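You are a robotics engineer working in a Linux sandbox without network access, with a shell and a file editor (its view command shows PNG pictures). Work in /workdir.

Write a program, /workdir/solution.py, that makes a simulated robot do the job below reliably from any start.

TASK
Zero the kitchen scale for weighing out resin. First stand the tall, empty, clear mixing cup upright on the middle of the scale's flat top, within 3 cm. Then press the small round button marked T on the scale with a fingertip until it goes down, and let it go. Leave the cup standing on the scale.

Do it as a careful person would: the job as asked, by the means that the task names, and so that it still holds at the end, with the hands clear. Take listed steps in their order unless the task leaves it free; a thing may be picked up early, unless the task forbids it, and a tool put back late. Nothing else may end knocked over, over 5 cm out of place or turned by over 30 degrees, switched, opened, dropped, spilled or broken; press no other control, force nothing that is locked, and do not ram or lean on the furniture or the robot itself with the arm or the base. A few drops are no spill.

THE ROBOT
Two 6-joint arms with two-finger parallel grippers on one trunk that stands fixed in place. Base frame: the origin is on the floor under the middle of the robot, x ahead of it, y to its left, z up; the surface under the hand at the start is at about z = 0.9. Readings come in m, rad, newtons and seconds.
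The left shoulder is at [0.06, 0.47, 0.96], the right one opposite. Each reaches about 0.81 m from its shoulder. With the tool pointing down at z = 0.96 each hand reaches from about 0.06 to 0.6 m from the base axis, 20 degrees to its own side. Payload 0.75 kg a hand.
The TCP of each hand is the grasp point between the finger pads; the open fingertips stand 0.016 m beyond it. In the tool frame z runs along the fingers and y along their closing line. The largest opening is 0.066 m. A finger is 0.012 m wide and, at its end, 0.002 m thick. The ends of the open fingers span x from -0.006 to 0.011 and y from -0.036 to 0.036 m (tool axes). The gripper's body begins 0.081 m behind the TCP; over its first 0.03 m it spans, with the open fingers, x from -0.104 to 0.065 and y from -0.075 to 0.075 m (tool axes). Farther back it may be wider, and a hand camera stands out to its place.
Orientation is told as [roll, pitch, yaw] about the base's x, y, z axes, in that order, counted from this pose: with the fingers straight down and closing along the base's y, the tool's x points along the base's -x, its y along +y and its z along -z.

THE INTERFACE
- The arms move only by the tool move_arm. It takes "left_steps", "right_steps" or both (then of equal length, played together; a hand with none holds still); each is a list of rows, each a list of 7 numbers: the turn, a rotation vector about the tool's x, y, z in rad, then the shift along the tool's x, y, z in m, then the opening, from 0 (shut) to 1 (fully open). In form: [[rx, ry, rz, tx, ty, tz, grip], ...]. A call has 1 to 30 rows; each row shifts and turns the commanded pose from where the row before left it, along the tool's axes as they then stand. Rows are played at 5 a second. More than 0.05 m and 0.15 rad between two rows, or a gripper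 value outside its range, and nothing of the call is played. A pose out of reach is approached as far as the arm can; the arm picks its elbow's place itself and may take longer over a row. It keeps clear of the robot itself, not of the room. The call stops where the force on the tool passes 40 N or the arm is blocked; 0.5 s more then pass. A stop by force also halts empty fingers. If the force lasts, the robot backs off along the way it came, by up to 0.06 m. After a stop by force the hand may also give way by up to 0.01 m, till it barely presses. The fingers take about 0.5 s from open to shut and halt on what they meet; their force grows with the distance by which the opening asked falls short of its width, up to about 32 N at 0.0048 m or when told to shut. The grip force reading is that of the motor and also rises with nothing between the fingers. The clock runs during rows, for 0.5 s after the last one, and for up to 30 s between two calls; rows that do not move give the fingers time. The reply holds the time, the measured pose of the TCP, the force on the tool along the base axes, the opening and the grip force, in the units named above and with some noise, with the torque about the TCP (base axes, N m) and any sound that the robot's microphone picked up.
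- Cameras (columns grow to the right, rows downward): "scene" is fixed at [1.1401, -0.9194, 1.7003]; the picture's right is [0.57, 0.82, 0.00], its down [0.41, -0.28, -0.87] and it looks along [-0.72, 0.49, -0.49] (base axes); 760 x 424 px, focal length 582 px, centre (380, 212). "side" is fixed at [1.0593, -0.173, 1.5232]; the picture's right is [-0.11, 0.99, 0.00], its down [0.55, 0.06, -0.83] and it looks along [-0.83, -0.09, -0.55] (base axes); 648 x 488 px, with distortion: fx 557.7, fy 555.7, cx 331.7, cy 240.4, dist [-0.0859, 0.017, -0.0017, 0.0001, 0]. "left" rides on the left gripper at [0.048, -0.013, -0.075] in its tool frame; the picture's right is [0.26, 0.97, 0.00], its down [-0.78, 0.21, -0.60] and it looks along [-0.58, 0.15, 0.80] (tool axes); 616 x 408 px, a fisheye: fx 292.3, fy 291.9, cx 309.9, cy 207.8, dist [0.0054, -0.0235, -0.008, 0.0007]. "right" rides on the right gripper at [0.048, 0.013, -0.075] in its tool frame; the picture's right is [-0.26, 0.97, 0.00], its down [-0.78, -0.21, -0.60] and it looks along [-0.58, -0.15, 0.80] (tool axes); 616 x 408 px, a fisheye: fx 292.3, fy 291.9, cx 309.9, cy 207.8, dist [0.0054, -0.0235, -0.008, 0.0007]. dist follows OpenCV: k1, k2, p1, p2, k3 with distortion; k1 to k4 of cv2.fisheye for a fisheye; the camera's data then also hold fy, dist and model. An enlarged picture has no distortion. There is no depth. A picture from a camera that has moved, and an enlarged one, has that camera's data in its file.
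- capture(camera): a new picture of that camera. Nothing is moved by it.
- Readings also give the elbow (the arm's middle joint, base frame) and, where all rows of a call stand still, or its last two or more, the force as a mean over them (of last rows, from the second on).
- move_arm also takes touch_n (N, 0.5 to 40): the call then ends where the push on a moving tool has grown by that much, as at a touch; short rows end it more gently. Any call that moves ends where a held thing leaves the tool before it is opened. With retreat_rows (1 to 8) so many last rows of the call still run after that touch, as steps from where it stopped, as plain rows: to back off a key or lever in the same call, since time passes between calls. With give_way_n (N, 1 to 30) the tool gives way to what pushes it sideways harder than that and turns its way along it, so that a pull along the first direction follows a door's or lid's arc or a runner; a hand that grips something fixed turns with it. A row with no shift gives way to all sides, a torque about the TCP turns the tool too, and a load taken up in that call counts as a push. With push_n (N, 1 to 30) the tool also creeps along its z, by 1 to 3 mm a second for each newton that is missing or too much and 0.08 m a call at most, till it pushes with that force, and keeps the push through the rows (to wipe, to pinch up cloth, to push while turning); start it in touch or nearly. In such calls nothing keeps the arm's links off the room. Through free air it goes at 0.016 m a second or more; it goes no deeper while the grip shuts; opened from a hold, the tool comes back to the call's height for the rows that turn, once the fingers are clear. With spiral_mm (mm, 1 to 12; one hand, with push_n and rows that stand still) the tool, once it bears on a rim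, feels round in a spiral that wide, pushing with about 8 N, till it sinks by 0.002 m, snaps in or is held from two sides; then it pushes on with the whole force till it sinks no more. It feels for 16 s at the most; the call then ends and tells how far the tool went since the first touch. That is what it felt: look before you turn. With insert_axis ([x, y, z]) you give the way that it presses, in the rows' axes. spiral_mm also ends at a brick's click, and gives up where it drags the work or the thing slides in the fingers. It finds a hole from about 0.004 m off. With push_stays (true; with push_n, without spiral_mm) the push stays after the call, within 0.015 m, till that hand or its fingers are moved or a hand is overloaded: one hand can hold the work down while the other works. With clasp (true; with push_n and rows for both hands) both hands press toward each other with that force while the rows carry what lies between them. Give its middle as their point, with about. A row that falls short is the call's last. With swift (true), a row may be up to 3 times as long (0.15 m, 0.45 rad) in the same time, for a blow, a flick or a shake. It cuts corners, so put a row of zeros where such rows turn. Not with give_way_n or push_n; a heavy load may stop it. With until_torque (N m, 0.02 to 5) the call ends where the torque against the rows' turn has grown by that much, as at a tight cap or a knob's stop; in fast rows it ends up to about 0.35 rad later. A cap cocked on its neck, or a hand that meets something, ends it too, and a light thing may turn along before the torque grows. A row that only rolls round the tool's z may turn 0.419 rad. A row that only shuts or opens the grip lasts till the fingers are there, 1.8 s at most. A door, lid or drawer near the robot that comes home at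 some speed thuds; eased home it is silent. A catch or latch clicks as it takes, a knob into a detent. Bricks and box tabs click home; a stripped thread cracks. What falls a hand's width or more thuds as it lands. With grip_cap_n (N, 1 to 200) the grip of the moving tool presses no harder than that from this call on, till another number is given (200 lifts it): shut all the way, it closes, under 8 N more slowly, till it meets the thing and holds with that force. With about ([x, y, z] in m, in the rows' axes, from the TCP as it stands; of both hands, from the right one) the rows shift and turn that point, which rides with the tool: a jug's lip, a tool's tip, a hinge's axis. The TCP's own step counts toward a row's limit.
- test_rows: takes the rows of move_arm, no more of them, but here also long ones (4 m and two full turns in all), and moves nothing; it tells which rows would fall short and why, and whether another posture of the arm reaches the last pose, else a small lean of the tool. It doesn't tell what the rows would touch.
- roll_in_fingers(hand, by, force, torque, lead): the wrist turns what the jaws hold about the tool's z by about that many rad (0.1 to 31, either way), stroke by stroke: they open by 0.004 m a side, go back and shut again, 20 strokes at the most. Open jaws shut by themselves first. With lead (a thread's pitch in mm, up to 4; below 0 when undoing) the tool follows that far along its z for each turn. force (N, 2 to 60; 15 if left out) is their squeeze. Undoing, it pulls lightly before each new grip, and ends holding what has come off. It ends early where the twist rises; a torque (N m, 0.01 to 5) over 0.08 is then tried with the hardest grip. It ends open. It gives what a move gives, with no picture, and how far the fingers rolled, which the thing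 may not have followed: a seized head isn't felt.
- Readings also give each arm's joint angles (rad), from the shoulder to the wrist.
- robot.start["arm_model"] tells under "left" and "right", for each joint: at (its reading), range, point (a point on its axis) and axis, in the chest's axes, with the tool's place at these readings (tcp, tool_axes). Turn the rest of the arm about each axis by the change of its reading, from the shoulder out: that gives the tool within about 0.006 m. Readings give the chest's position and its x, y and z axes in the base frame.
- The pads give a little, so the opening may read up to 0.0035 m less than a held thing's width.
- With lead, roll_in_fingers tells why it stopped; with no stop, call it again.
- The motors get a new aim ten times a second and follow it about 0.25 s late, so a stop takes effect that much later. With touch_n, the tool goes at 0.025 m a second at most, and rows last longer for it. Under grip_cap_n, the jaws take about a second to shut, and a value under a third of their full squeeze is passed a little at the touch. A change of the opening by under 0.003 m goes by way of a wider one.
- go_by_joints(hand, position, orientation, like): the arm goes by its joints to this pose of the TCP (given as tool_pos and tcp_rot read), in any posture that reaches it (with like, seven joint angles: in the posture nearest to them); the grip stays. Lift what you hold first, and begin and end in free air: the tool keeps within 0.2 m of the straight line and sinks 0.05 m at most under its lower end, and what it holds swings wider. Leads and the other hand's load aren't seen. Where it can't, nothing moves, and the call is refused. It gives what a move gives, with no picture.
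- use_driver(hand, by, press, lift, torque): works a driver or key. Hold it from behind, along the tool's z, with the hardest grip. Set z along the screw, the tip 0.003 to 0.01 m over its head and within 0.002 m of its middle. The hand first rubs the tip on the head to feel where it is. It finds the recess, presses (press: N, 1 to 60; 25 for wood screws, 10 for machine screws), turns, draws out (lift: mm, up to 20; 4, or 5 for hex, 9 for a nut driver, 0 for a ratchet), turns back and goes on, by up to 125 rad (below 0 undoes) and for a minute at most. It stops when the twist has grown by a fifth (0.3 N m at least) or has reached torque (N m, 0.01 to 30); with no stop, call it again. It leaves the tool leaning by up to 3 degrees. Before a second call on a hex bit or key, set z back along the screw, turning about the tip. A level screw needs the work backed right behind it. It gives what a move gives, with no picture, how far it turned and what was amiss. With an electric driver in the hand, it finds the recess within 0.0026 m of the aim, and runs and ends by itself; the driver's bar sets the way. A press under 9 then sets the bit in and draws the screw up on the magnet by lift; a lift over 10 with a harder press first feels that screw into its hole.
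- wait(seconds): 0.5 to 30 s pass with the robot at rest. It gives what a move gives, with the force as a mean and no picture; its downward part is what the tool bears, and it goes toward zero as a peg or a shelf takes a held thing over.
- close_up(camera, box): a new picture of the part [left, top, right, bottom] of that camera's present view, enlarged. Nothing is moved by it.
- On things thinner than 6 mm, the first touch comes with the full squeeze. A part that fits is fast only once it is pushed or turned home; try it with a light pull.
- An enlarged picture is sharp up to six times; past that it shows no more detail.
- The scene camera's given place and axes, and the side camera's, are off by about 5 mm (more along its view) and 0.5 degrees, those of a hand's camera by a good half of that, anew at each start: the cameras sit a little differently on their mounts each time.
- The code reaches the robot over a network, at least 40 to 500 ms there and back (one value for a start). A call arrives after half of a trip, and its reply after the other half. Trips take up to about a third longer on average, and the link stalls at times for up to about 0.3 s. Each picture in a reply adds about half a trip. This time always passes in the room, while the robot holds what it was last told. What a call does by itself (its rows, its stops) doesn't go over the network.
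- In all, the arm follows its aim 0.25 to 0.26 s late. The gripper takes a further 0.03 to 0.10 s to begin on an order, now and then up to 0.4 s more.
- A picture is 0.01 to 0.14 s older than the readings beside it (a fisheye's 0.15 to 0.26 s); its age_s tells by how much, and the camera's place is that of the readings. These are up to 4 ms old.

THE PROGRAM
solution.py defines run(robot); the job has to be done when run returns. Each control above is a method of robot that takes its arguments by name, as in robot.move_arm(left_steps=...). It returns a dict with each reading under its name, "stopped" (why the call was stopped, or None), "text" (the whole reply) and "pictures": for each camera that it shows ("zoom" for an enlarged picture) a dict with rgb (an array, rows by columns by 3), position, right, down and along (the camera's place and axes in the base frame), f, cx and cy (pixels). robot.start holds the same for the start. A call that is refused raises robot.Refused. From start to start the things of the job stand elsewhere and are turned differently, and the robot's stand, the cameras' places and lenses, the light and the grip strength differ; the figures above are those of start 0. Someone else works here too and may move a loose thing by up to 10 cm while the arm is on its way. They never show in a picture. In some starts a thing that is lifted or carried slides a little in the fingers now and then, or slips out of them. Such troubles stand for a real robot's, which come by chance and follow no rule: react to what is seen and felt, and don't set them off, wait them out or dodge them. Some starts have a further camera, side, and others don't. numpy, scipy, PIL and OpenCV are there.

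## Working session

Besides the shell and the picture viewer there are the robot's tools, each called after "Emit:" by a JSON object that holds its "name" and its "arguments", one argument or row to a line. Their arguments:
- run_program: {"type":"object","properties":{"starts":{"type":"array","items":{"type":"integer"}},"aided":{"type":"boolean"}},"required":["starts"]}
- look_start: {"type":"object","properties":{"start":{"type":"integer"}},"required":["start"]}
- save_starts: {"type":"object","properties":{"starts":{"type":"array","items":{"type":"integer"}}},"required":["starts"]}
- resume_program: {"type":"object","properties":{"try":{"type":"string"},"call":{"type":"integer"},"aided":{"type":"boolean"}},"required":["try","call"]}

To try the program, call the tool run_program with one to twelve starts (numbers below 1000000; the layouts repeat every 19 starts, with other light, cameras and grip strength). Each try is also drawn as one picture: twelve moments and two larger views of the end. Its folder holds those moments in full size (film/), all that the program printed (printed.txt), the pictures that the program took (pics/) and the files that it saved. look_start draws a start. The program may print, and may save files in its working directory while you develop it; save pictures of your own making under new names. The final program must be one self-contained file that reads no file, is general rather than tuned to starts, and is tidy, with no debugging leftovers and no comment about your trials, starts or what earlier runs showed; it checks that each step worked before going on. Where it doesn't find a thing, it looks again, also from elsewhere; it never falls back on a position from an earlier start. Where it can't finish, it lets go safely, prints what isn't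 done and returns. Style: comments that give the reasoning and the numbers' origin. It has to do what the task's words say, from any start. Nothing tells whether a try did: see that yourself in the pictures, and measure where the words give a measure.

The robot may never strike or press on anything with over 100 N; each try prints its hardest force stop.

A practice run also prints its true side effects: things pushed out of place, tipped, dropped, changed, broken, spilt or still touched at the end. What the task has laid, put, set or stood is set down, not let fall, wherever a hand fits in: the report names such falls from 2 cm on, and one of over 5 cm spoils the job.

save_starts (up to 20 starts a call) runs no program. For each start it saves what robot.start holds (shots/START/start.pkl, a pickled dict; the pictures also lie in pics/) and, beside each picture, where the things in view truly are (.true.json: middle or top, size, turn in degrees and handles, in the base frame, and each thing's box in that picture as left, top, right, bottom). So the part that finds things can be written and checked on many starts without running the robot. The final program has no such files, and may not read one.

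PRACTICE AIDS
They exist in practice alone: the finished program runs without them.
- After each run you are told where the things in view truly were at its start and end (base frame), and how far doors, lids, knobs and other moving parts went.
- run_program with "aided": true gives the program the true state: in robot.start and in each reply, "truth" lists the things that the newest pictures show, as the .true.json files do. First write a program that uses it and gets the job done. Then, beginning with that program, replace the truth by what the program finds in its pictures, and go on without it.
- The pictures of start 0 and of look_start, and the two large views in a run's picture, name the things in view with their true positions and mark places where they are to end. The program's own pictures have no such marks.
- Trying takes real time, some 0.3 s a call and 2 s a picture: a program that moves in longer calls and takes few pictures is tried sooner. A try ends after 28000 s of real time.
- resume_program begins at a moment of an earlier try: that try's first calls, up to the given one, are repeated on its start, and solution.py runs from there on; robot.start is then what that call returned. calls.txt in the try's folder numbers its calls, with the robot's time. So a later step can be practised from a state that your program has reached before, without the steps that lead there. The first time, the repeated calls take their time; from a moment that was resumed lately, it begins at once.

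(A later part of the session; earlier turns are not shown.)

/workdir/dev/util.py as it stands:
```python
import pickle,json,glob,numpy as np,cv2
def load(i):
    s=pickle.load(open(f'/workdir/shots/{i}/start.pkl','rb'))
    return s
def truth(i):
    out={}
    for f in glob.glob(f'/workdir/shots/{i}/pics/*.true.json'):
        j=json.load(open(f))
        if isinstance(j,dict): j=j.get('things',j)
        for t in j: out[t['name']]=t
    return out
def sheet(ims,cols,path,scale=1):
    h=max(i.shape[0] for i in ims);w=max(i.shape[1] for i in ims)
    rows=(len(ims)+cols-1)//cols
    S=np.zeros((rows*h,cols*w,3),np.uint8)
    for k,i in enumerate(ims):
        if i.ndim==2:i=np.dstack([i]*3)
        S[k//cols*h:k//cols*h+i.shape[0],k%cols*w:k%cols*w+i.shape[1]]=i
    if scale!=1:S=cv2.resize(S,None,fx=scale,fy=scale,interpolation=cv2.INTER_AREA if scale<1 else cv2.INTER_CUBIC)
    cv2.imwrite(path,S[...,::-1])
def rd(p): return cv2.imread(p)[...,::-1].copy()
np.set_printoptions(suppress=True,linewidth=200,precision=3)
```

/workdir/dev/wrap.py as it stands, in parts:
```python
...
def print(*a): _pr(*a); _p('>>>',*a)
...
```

Emit:
{"name": "run_program", "arguments": {
  "starts": [112,113,114,115,116,117,118,214,315,416,517,618]
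}}

```text
start 112: the program ran to its end; ended at 114 s after 89 calls; force stops 0; side effects: none; picture: runs/020_start112/film.png
truly, at the start (base frame, m): mixing cup middle [0.44, -0.04, 0.947], turned -90.0 degrees; kitchen scale pan top [0.378, 0.161, 0.918], turned -86.0 degrees; kitchen scale tare button middle [0.278, 0.099, 0.919], slid to -0.0 (shut 0.0, open 0.002); kitchen scale middle [0.36, 0.16, 0.909], turned -86.0 degrees; dial middle [0.54, 0.29, 0.948], turned to 0.0 degrees (shut 0.0, open 355.0); kitchen timer middle [0.54, 0.29, 0.917], turned -75.0 degrees; putty plug middle [0.73, -0.794, 1.007], turned -90.0 degrees; vase middle [0.73, -0.794, 0.96], turned -90.0 degrees; cups drawer middle [0.464, 0.034, 0.746], slid to 0.0 (shut 0.0, open 0.33); carpenter pencil middle [0.599, -1.008, 0.904], turned -122.0 degrees
truly, at the end (base frame, m): mixing cup middle [0.362, 0.158, 0.965], turned -78.0 degrees; kitchen scale pan top [0.378, 0.161, 0.918], turned -86.0 degrees; kitchen scale tare button middle [0.278, 0.099, 0.919], slid to -0.0 (shut 0.0, open 0.002); dial middle [0.54, 0.29, 0.948], turned to 0.0 degrees (shut 0.0, open 355.0); kitchen timer middle [0.54, 0.29, 0.917], turned -75.0 degrees; kitchen scale middle [0.36, 0.16, 0.909], turned -86.0 degrees; tape drawer middle [0.464, -0.361, 0.746], slid to 0.0 (shut 0.0, open 0.33)
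truly, parts that move: kitchen scale tare button slides from 0 (shut) to 2 (open) mm: -0 at the start, -0 to 2 on the way, -0 at the end; dial turns from 0 (shut) to 355 (open) degrees: 0 at the start, 0 to 0 on the way, 0 at the end; cups drawer slides from 0 (shut) to 330 (open) mm: 0 at the start, 0 to 0 on the way, 0 at the end; tape drawer slides from 0 (shut) to 330 (open) mm: 0 at the start, 0 to 0 on the way, 0 at the end
Done: the cup stands 2 mm from the scale's middle, and the display reads 0 g.

start 113: the program ran to its end; ended at 163 s after 126 calls; force stops 0; side effects: none; picture: runs/020_start113/film.png
truly, at the start (base frame, m): mixing cup middle [0.45, -0.09, 0.947], turned -90.0 degrees; kitchen scale pan top [0.388, 0.111, 0.918], turned -86.0 degrees; kitchen scale tare button middle [0.288, 0.049, 0.919], slid to -0.0 (shut 0.0, open 0.002); kitchen scale middle [0.37, 0.11, 0.909], turned -86.0 degrees; dial middle [0.55, 0.24, 0.948], turned to 0.0 degrees (shut 0.0, open 355.0); kitchen timer middle [0.55, 0.24, 0.917], turned -75.0 degrees; cups drawer middle [0.464, -0.016, 0.746], slid to 0.0 (shut 0.0, open 0.33)
truly, at the end (base frame, m): mixing cup middle [0.371, 0.108, 0.965], turned -71.0 degrees; kitchen scale pan top [0.388, 0.111, 0.918], turned -86.0 degrees; kitchen scale tare button middle [0.288, 0.049, 0.919], slid to -0.0 (shut 0.0, open 0.002); dial middle [0.55, 0.24, 0.948], turned to 0.0 degrees (shut 0.0, open 355.0); kitchen timer middle [0.55, 0.24, 0.917], turned -75.0 degrees; kitchen scale middle [0.37, 0.11, 0.909], turned -86.0 degrees; tape drawer middle [0.463, -0.411, 0.746], slid to 0.0 (shut 0.0, open 0.33)
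truly, parts that move: kitchen scale tare button slides from 0 (shut) to 2 (open) mm: -0 at the start, -0 to 2 on the way, -0 at the end; dial turns from 0 (shut) to 355 (open) degrees: 0 at the start, 0 to 0 on the way, 0 at the end; cups drawer slides from 0 (shut) to 330 (open) mm: 0 at the start, 0 to 0 on the way, 0 at the end; tape drawer slides from 0 (shut) to 330 (open) mm: 0 at the start, 0 to 0 on the way, 0 at the end
Setback: the cup was moved.
Done: the cup stands 2 mm from the scale's middle, and the display reads 0 g.

start 114: the program ran to its end; ended at 121 s after 65 calls; force stops 0; side effects: none; picture: runs/020_start114/film.png
truly, at the start (base frame, m): mixing cup middle [0.529, -0.157, 0.947], turned 123.0 degrees; kitchen scale pan top [0.38, 0.061, 0.918], turned -86.0 degrees; kitchen scale tare button middle [0.28, -0.001, 0.919], slid to -0.0 (shut 0.0, open 0.002); kitchen scale middle [0.362, 0.06, 0.909], turned -86.0 degrees; dial middle [0.542, 0.19, 0.948], turned to 0.0 degrees (shut 0.0, open 355.0); kitchen timer middle [0.542, 0.19, 0.917], turned -75.0 degrees; cups drawer middle [0.464, -0.066, 0.746], slid to 0.0 (shut 0.0, open 0.33)
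truly, at the end (base frame, m): mixing cup middle [0.36, 0.063, 0.965], turned 149.0 degrees; kitchen scale pan top [0.38, 0.061, 0.918], turned -86.0 degrees; kitchen scale tare button middle [0.28, -0.001, 0.919], slid to -0.0 (shut 0.0, open 0.002); dial middle [0.542, 0.19, 0.948], turned to 0.0 degrees (shut 0.0, open 355.0); tape drawer middle [0.463, -0.461, 0.746], slid to 0.0 (shut 0.0, open 0.33); kitchen timer middle [0.542, 0.19, 0.917], turned -75.0 degrees
truly, parts that move: kitchen scale tare button slides from 0 (shut) to 2 (open) mm: -0 at the start, -0 to 2 on the way, -0 at the end; dial turns from 0 (shut) to 355 (open) degrees: 0 at the start, 0 to 0 on the way, 0 at the end; cups drawer slides from 0 (shut) to 330 (open) mm: 0 at the start, 0 to 0 on the way, 0 at the end; tape drawer slides from 0 (shut) to 330 (open) mm: 0 at the start, 0 to 0 on the way, 0 at the end
Done: the cup stands 7 mm from the scale's middle, and the display reads 0 g.

start 115: the program ran to its end; ended at 132 s after 88 calls; force stops 0; side effects: none; picture: runs/020_start115/film.png
truly, at the start (base frame, m): mixing cup middle [0.536, -0.106, 0.947], turned 57.0 degrees; kitchen scale pan top [0.518, 0.111, 0.918], turned -86.0 degrees; kitchen scale tare button middle [0.418, 0.049, 0.919], slid to -0.0 (shut 0.0, open 0.002); kitchen scale middle [0.5, 0.11, 0.909], turned -86.0 degrees; cups drawer middle [0.464, -0.016, 0.746], slid to 0.0 (shut 0.0, open 0.33)
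truly, at the end (base frame, m): mixing cup middle [0.499, 0.108, 0.965], turned 124.0 degrees; kitchen scale pan top [0.518, 0.111, 0.918], turned -86.0 degrees; kitchen scale tare button middle [0.418, 0.049, 0.919], slid to -0.0 (shut 0.0, open 0.002); tape drawer middle [0.464, -0.411, 0.746], slid to 0.0 (shut 0.0, open 0.33)
truly, parts that move: kitchen scale tare button slides from 0 (shut) to 2 (open) mm: -0 at the start, -0 to 2 on the way, -0 at the end; cups drawer slides from 0 (shut) to 330 (open) mm: 0 at the start, 0 to 0 on the way, 0 at the end; tape drawer slides from 0 (shut) to 330 (open) mm: 0 at the start, 0 to 0 on the way, 0 at the end; dial turns from 0 (shut) to 355 (open) degrees: 0 at the start, 0 to 0 on the way, 0 at the end
Done: the cup stands 3 mm from the scale's middle, and the display reads 0 g.

start 116: the program ran to its end; ended at 110 s after 88 calls; force stops 0; side effects: none; picture: runs/020_start116/film.png
truly, at the start (base frame, m): mixing cup middle [0.52, -0.104, 0.947], turned -149.0 degrees; kitchen scale pan top [0.511, 0.111, 0.918], turned -86.0 degrees; kitchen scale tare button middle [0.411, 0.049, 0.919], slid to -0.0 (shut 0.0, open 0.002); kitchen scale middle [0.493, 0.11, 0.909], turned -86.0 degrees; tools drawer middle [0.463, -0.806, 0.746], slid to 0.0 (shut 0.0, open 0.33); putty plug middle [0.729, -0.845, 1.007], turned -90.0 degrees; cups drawer middle [0.464, -0.016, 0.746], slid to 0.0 (shut 0.0, open 0.33); vase middle [0.729, -0.845, 0.96], turned -90.0 degrees
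truly, at the end (base frame, m): mixing cup middle [0.496, 0.106, 0.965], turned -118.0 degrees; kitchen scale pan top [0.511, 0.111, 0.918], turned -86.0 degrees; kitchen scale tare button middle [0.411, 0.049, 0.919], slid to -0.0 (shut 0.0, open 0.002); tape drawer middle [0.463, -0.411, 0.746], slid to 0.0 (shut 0.0, open 0.33)
truly, parts that move: kitchen scale tare button slides from 0 (shut) to 2 (open) mm: -0 at the start, -0 to 2 on the way, -0 at the end; tools drawer slides from 0 (shut) to 330 (open) mm: 0 at the start, 0 to 0 on the way, 0 at the end; cups drawer slides from 0 (shut) to 330 (open) mm: 0 at the start, 0 to 0 on the way, 0 at the end; tape drawer slides from 0 (shut) to 330 (open) mm: 0 at the start, 0 to 0 on the way, 0 at the end; dial turns from 0 (shut) to 355 (open) degrees: 0 at the start, 0 to 0 on the way, 0 at the end
Done: the cup stands 3 mm from the scale's middle, and the display reads 0 g.

start 117: the program ran to its end; ended at 116 s after 82 calls; force stops 0; side effects: none; picture: runs/020_start117/film.png
truly, at the start (base frame, m): mixing cup middle [0.559, -0.153, 0.947], turned 64.0 degrees; kitchen scale pan top [0.406, 0.061, 0.918], turned -86.0 degrees; kitchen scale tare button middle [0.306, -0.001, 0.919], slid to -0.0 (shut 0.0, open 0.002); kitchen scale middle [0.388, 0.06, 0.909], turned -86.0 degrees; dial middle [0.568, 0.19, 0.948], turned to 0.0 degrees (shut 0.0, open 355.0); kitchen timer middle [0.568, 0.19, 0.917], turned -75.0 degrees; cups drawer middle [0.464, -0.066, 0.746], slid to 0.0 (shut 0.0, open 0.33)
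truly, at the end (base frame, m): mixing cup middle [0.387, 0.065, 0.965], turned 104.0 degrees; kitchen scale pan top [0.406, 0.061, 0.918], turned -86.0 degrees; kitchen scale tare button middle [0.306, -0.001, 0.919], slid to -0.0 (shut 0.0, open 0.002); tape drawer middle [0.463, -0.461, 0.746], slid to 0.0 (shut 0.0, open 0.33); dial middle [0.568, 0.19, 0.948], turned to 0.0 degrees (shut 0.0, open 355.0)
truly, parts that move: kitchen scale tare button slides from 0 (shut) to 2 (open) mm: -0 at the start, -0 to 2 on the way, -0 at the end; dial turns from 0 (shut) to 355 (open) degrees: 0 at the start, 0 to 0 on the way, 0 at the end; cups drawer slides from 0 (shut) to 330 (open) mm: 0 at the start, 0 to 0 on the way, 0 at the end; tape drawer slides from 0 (shut) to 330 (open) mm: 0 at the start, 0 to 0 on the way, 0 at the end
Setback: the cup is no longer under the hand.
Done: the cup stands 8 mm from the scale's middle, and the display reads 0 g.

start 118: the program ran to its end; ended at 90 s after 55 calls; force stops 0; side effects: none; picture: runs/020_start118/film.png
truly, at the start (base frame, m): mixing cup middle [0.426, -0.14, 0.947], turned -90.0 degrees; kitchen scale pan top [0.364, 0.061, 0.918], turned -86.0 degrees; kitchen scale tare button middle [0.264, -0.001, 0.919], slid to -0.0 (shut 0.0, open 0.002); kitchen scale middle [0.346, 0.06, 0.909], turned -86.0 degrees; dial middle [0.526, 0.19, 0.948], turned to 0.0 degrees (shut 0.0, open 355.0); kitchen timer middle [0.526, 0.19, 0.917], turned -75.0 degrees; cups drawer middle [0.464, -0.066, 0.746], slid to 0.0 (shut 0.0, open 0.33)
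truly, at the end (base frame, m): mixing cup middle [0.347, 0.062, 0.965], turned -75.0 degrees; kitchen scale pan top [0.364, 0.061, 0.918], turned -86.0 degrees; kitchen scale tare button middle [0.264, -0.001, 0.919], slid to -0.0 (shut 0.0, open 0.002); dial middle [0.526, 0.19, 0.948], turned to 0.0 degrees (shut 0.0, open 355.0); kitchen timer middle [0.526, 0.19, 0.917], turned -75.0 degrees; tape drawer middle [0.464, -0.461, 0.746], slid to 0.0 (shut 0.0, open 0.33)
truly, parts that move: kitchen scale tare button slides from 0 (shut) to 2 (open) mm: -0 at the start, -0 to 2 on the way, -0 at the end; dial turns from 0 (shut) to 355 (open) degrees: 0 at the start, 0 to 0 on the way, 0 at the end; cups drawer slides from 0 (shut) to 330 (open) mm: 0 at the start, 0 to 0 on the way, 0 at the end; tape drawer slides from 0 (shut) to 330 (open) mm: 0 at the start, 0 to 0 on the way, 0 at the end
Done: the cup stands 2 mm from the scale's middle, and the display reads 0 g.

start 214: the program ran to its end; ended at 108 s after 78 calls; force stops 0; side effects: none; picture: runs/020_start214/film.png
truly, at the start (base frame, m): mixing cup middle [0.501, -0.04, 0.947], turned -90.0 degrees; kitchen scale pan top [0.439, 0.161, 0.918], turned -86.0 degrees; kitchen scale tare button middle [0.339, 0.099, 0.919], slid to -0.0 (shut 0.0, open 0.002); kitchen scale middle [0.421, 0.16, 0.909], turned -86.0 degrees; dial middle [0.601, 0.29, 0.948], turned to 0.0 degrees (shut 0.0, open 355.0); kitchen timer middle [0.601, 0.29, 0.917], turned -75.0 degrees; tools drawer middle [0.513, -0.756, 0.746], slid to 0.0 (shut 0.0, open 0.33); putty plug middle [0.779, -0.795, 1.007], turned -90.0 degrees; vase middle [0.779, -0.795, 0.96], turned -90.0 degrees
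truly, at the end (base frame, m): mixing cup middle [0.421, 0.16, 0.965], turned -87.0 degrees; kitchen scale pan top [0.439, 0.161, 0.918], turned -86.0 degrees; kitchen scale tare button middle [0.339, 0.099, 0.919], slid to -0.0 (shut 0.0, open 0.002); kitchen scale middle [0.421, 0.16, 0.909], turned -86.0 degrees; dial middle [0.601, 0.29, 0.948], turned to 0.0 degrees (shut 0.0, open 355.0); kitchen timer middle [0.601, 0.29, 0.917], turned -75.0 degrees
truly, parts that move: kitchen scale tare button slides from 0 (shut) to 2 (open) mm: -0 at the start, -0 to 2 on the way, -0 at the end; dial turns from 0 (shut) to 355 (open) degrees: 0 at the start, 0 to 0 on the way, 0 at the end; tools drawer slides from 0 (shut) to 330 (open) mm: 0 at the start, 0 to 0 on the way, 0 at the end; cups drawer slides from 0 (shut) to 330 (open) mm: 0 at the start, 0 to 0 on the way, 0 at the end; tape drawer slides from 0 (shut) to 330 (open) mm: 0 at the start, 0 to 0 on the way, 0 at the end
Setback: the cup is no longer under the hand.
Done: the cup stands 1 mm from the scale's middle, and the display reads 0 g.

start 315: the program ran to its end; ended at 112 s after 93 calls; force stops 0; side effects: none; picture: runs/020_start315/film.png
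truly, at the start (base frame, m): mixing cup middle [0.542, -0.052, 0.947], turned 160.0 degrees; kitchen scale pan top [0.527, 0.161, 0.918], turned -86.0 degrees; kitchen scale tare button middle [0.427, 0.099, 0.919], slid to -0.0 (shut 0.0, open 0.002); kitchen scale middle [0.509, 0.16, 0.909], turned -86.0 degrees; tools drawer middle [0.463, -0.756, 0.746], slid to 0.0 (shut 0.0, open 0.33); putty plug middle [0.729, -0.795, 1.007], turned -90.0 degrees; vase middle [0.729, -0.795, 0.96], turned -90.0 degrees; cups drawer middle [0.464, 0.034, 0.746], slid to 0.0 (shut 0.0, open 0.33); carpenter pencil middle [0.598, -1.009, 0.904], turned -122.0 degrees
truly, at the end (base frame, m): mixing cup middle [0.511, 0.158, 0.965], turned -173.0 degrees; kitchen scale pan top [0.527, 0.161, 0.918], turned -86.0 degrees; kitchen scale tare button middle [0.427, 0.099, 0.919], slid to -0.0 (shut 0.0, open 0.002); kitchen scale middle [0.509, 0.16, 0.909], turned -86.0 degrees; tape drawer middle [0.463, -0.361, 0.746], slid to 0.0 (shut 0.0, open 0.33)
truly, parts that move: kitchen scale tare button slides from 0 (shut) to 2 (open) mm: -0 at the start, -0 to 2 on the way, -0 at the end; tools drawer slides from 0 (shut) to 330 (open) mm: 0 at the start, 0 to 0 on the way, 0 at the end; cups drawer slides from 0 (shut) to 330 (open) mm: 0 at the start, 0 to 0 on the way, 0 at the end; tape drawer slides from 0 (shut) to 330 (open) mm: 0 at the start, 0 to 0 on the way, 0 at the end; dial turns from 0 (shut) to 355 (open) degrees: 0 at the start, 0 to 0 on the way, 0 at the end
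Done: the cup stands 1 mm from the scale's middle, and the display reads 0 g.

start 416: the program ran to its end; ended at 134 s after 85 calls; force stops 0; side effects: none; picture: runs/020_start416/film.png
truly, at the start (base frame, m): mixing cup middle [0.44, -0.04, 0.947], turned -90.0 degrees; kitchen scale pan top [0.378, 0.161, 0.918], turned -86.0 degrees; kitchen scale tare button middle [0.278, 0.099, 0.919], slid to -0.0 (shut 0.0, open 0.002); kitchen scale middle [0.36, 0.16, 0.909], turned -86.0 degrees; dial middle [0.54, 0.29, 0.948], turned to 0.0 degrees (shut 0.0, open 355.0); kitchen timer middle [0.54, 0.29, 0.917], turned -75.0 degrees; cups drawer middle [0.464, 0.034, 0.746], slid to 0.0 (shut 0.0, open 0.33)
truly, at the end (base frame, m): mixing cup middle [0.361, 0.159, 0.965], turned -80.0 degrees; kitchen scale pan top [0.378, 0.161, 0.918], turned -86.0 degrees; kitchen scale tare button middle [0.278, 0.099, 0.919], slid to -0.0 (shut 0.0, open 0.002); dial middle [0.54, 0.29, 0.948], turned to 0.0 degrees (shut 0.0, open 355.0); kitchen timer middle [0.54, 0.29, 0.917], turned -75.0 degrees; kitchen scale middle [0.36, 0.16, 0.909], turned -86.0 degrees; tape drawer middle [0.463, -0.361, 0.746], slid to 0.0 (shut 0.0, open 0.33)
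truly, parts that move: kitchen scale tare button slides from 0 (shut) to 2 (open) mm: -0 at the start, -0 to 2 on the way, -0 at the end; dial turns from 0 (shut) to 355 (open) degrees: 0 at the start, 0 to 0 on the way, 0 at the end; cups drawer slides from 0 (shut) to 330 (open) mm: 0 at the start, 0 to 0 on the way, 0 at the end; tape drawer slides from 0 (shut) to 330 (open) mm: 0 at the start, 0 to 0 on the way, 0 at the end
Done: the cup stands 0 mm from the scale's middle, and the display reads 0 g.

start 517: the program ran to its end; ended at 84 s after 63 calls; force stops 0; side effects: none; picture: runs/020_start517/film.png
truly, at the start (base frame, m): mixing cup middle [0.426, -0.14, 0.947], turned -90.0 degrees; kitchen scale pan top [0.364, 0.061, 0.918], turned -86.0 degrees; kitchen scale tare button middle [0.264, -0.001, 0.919], slid to -0.0 (shut 0.0, open 0.002); kitchen scale middle [0.346, 0.06, 0.909], turned -86.0 degrees; dial middle [0.526, 0.19, 0.948], turned to 0.0 degrees (shut 0.0, open 355.0); kitchen timer middle [0.526, 0.19, 0.917], turned -75.0 degrees; cups drawer middle [0.464, -0.066, 0.746], slid to 0.0 (shut 0.0, open 0.33)
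truly, at the end (base frame, m): mixing cup middle [0.347, 0.063, 0.965], turned -70.0 degrees; kitchen scale pan top [0.364, 0.061, 0.918], turned -86.0 degrees; kitchen scale tare button middle [0.264, -0.001, 0.919], slid to -0.0 (shut 0.0, open 0.002); dial middle [0.526, 0.19, 0.948], turned to 0.0 degrees (shut 0.0, open 355.0); kitchen timer middle [0.526, 0.19, 0.917], turned -75.0 degrees; tape drawer middle [0.463, -0.461, 0.746], slid to 0.0 (shut 0.0, open 0.33)
truly, parts that move: kitchen scale tare button slides from 0 (shut) to 2 (open) mm: -0 at the start, -0 to 2 on the way, -0 at the end; dial turns from 0 (shut) to 355 (open) degrees: 0 at the start, 0 to 0 on the way, 0 at the end; cups drawer slides from 0 (shut) to 330 (open) mm: 0 at the start, 0 to 0 on the way, 0 at the end; tape drawer slides from 0 (shut) to 330 (open) mm: 0 at the start, 0 to 0 on the way, 0 at the end
Done: the cup stands 3 mm from the scale's middle, and the display reads 0 g.

start 618: the program ran to its end; ended at 159 s after 91 calls; force stops 0; side effects: none; picture: runs/020_start618/film.png
truly, at the start (base frame, m): mixing cup middle [0.499, -0.09, 0.947], turned -90.0 degrees; kitchen scale pan top [0.437, 0.111, 0.918], turned -86.0 degrees; kitchen scale tare button middle [0.337, 0.049, 0.919], slid to -0.0 (shut 0.0, open 0.002); kitchen scale middle [0.419, 0.11, 0.909], turned -86.0 degrees; dial middle [0.599, 0.24, 0.948], turned to 0.0 degrees (shut 0.0, open 355.0); kitchen timer middle [0.599, 0.24, 0.917], turned -75.0 degrees; tools drawer middle [0.514, -0.806, 0.746], slid to 0.0 (shut 0.0, open 0.33)
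truly, at the end (base frame, m): mixing cup middle [0.421, 0.107, 0.965], turned -67.0 degrees; kitchen scale pan top [0.437, 0.111, 0.918], turned -86.0 degrees; kitchen scale tare button middle [0.337, 0.049, 0.919], slid to -0.0 (shut 0.0, open 0.002); dial middle [0.599, 0.24, 0.948], turned to 0.0 degrees (shut 0.0, open 355.0); kitchen scale middle [0.419, 0.11, 0.909], turned -86.0 degrees; kitchen timer middle [0.599, 0.24, 0.917], turned -75.0 degrees
truly, parts that move: kitchen scale tare button slides from 0 (shut) to 2 (open) mm: -0 at the start, -0 to 2 on the way, -0 at the end; dial turns from 0 (shut) to 355 (open) degrees: 0 at the start, 0 to 0 on the way, 0 at the end; tools drawer slides from 0 (shut) to 330 (open) mm: 0 at the start, 0 to 0 on the way, 0 at the end; cups drawer slides from 0 (shut) to 330 (open) mm: 0 at the start, 0 to 0 on the way, 0 at the end
Done: the cup stands 3 mm from the scale's middle, and the display reads 0 g.
```

View /workdir/runs/020_start113/film.png

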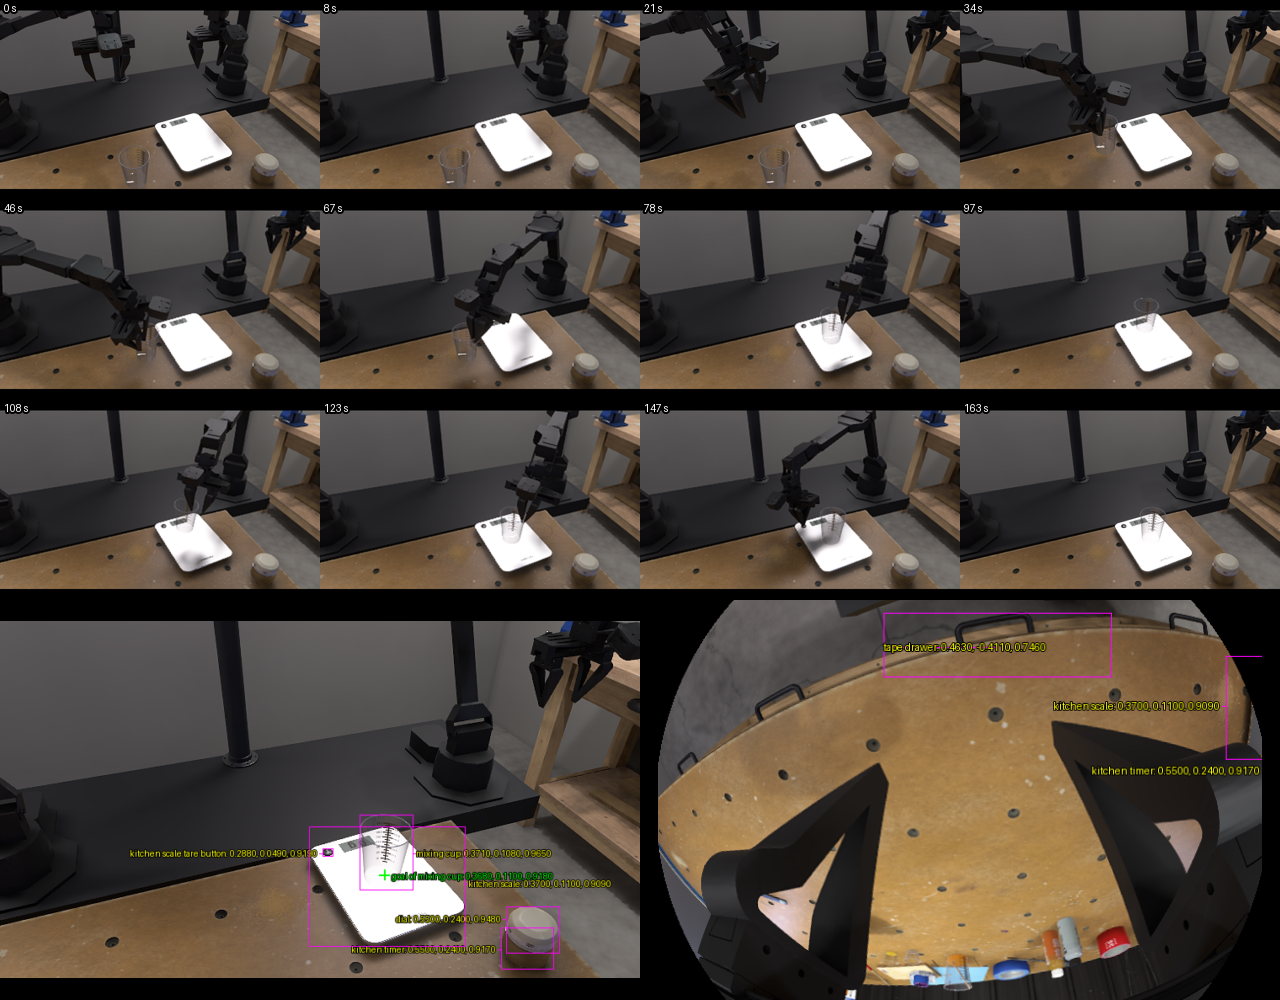

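```bash
cd /workdir/dev && python - <<'EOF'
from util import *
import os
ims=[]
for s,n in ((117,6),(214,6)):
    fs=sorted(f for f in glob.glob(f'/workdir/runs/020_start{s}/pics/*.png')+glob.glob(f'/workdir/runs/020_start{s}/pics/*.jpg'))
    print(s,[os.path.basename(f) for f in fs][:24])
EOF
cmp main.py ../solution.py && echo same
```

```text
117 ['000_left.png', '000_right.png', '000_scene.png', '000_side.png', '003_side.png', '004_scene.png', '008_left.png', '009_side.png', '010_scene.png', '011_zoom.png', '015_right.png', '016_side.png', '017_scene.png', '019_right.png', '021_right.png', '027_left.png', '028_side.png', '029_scene.png', '030_zoom.png', '034_right.png', '035_side.png', '036_scene.png', '038_right.png', '040_right.png']
214 ['000_left.png', '000_right.png', '000_scene.png', '000_side.png', '003_side.png', '004_scene.png', '008_left.png', '009_side.png', '010_scene.png', '011_zoom.png', '015_right.png', '016_side.png', '017_scene.png', '019_right.png', '025_left.png', '026_side.png', '027_scene.png', '028_zoom.png', '030_left.png', '033_left.png', '034_left.png', '036_left.png', '040_left.png', '043_left.png']
same
```

```bash
cd /workdir/dev && python - <<'EOF'
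from util import *
ims=[]
for s,fs in ((117,('009_side','028_side','010_scene','029_scene')),(214,('009_side','026_side','010_scene','027_scene'))):
    for f in fs:
        im=cv2.resize(cv2.imread(f'/workdir/runs/020_start{s}/pics/{f}.png')[...,::-1],(480,330)); cv2.putText(im,f'{s} {f}',(8,24),0,.7,(255,255,0),2); ims.append(im)
sheet(ims,4,'a.png',1)
EOF
```

```text
(no output)
```

View /workdir/dev/a.png

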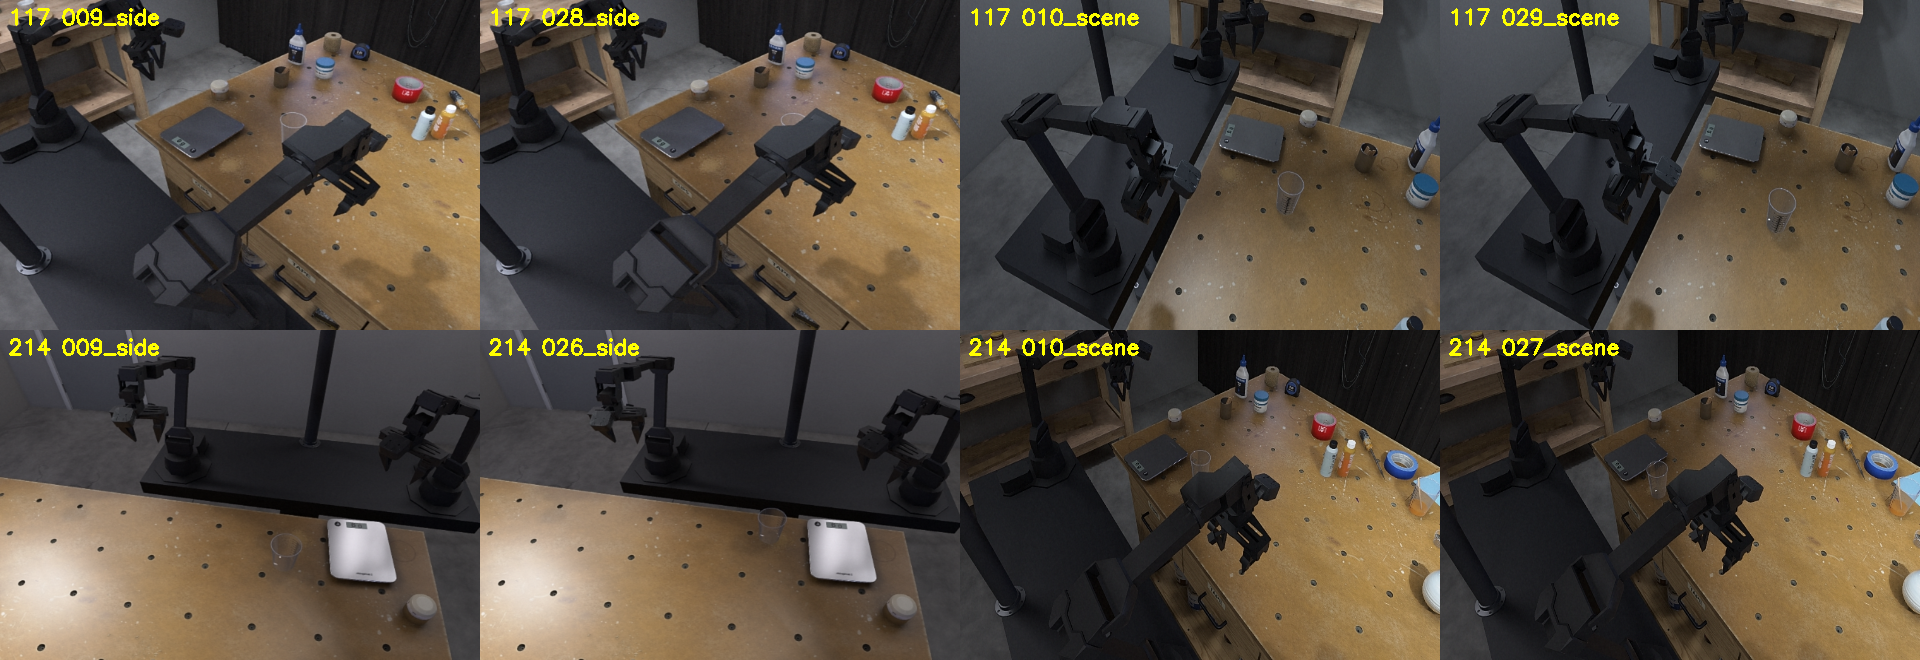

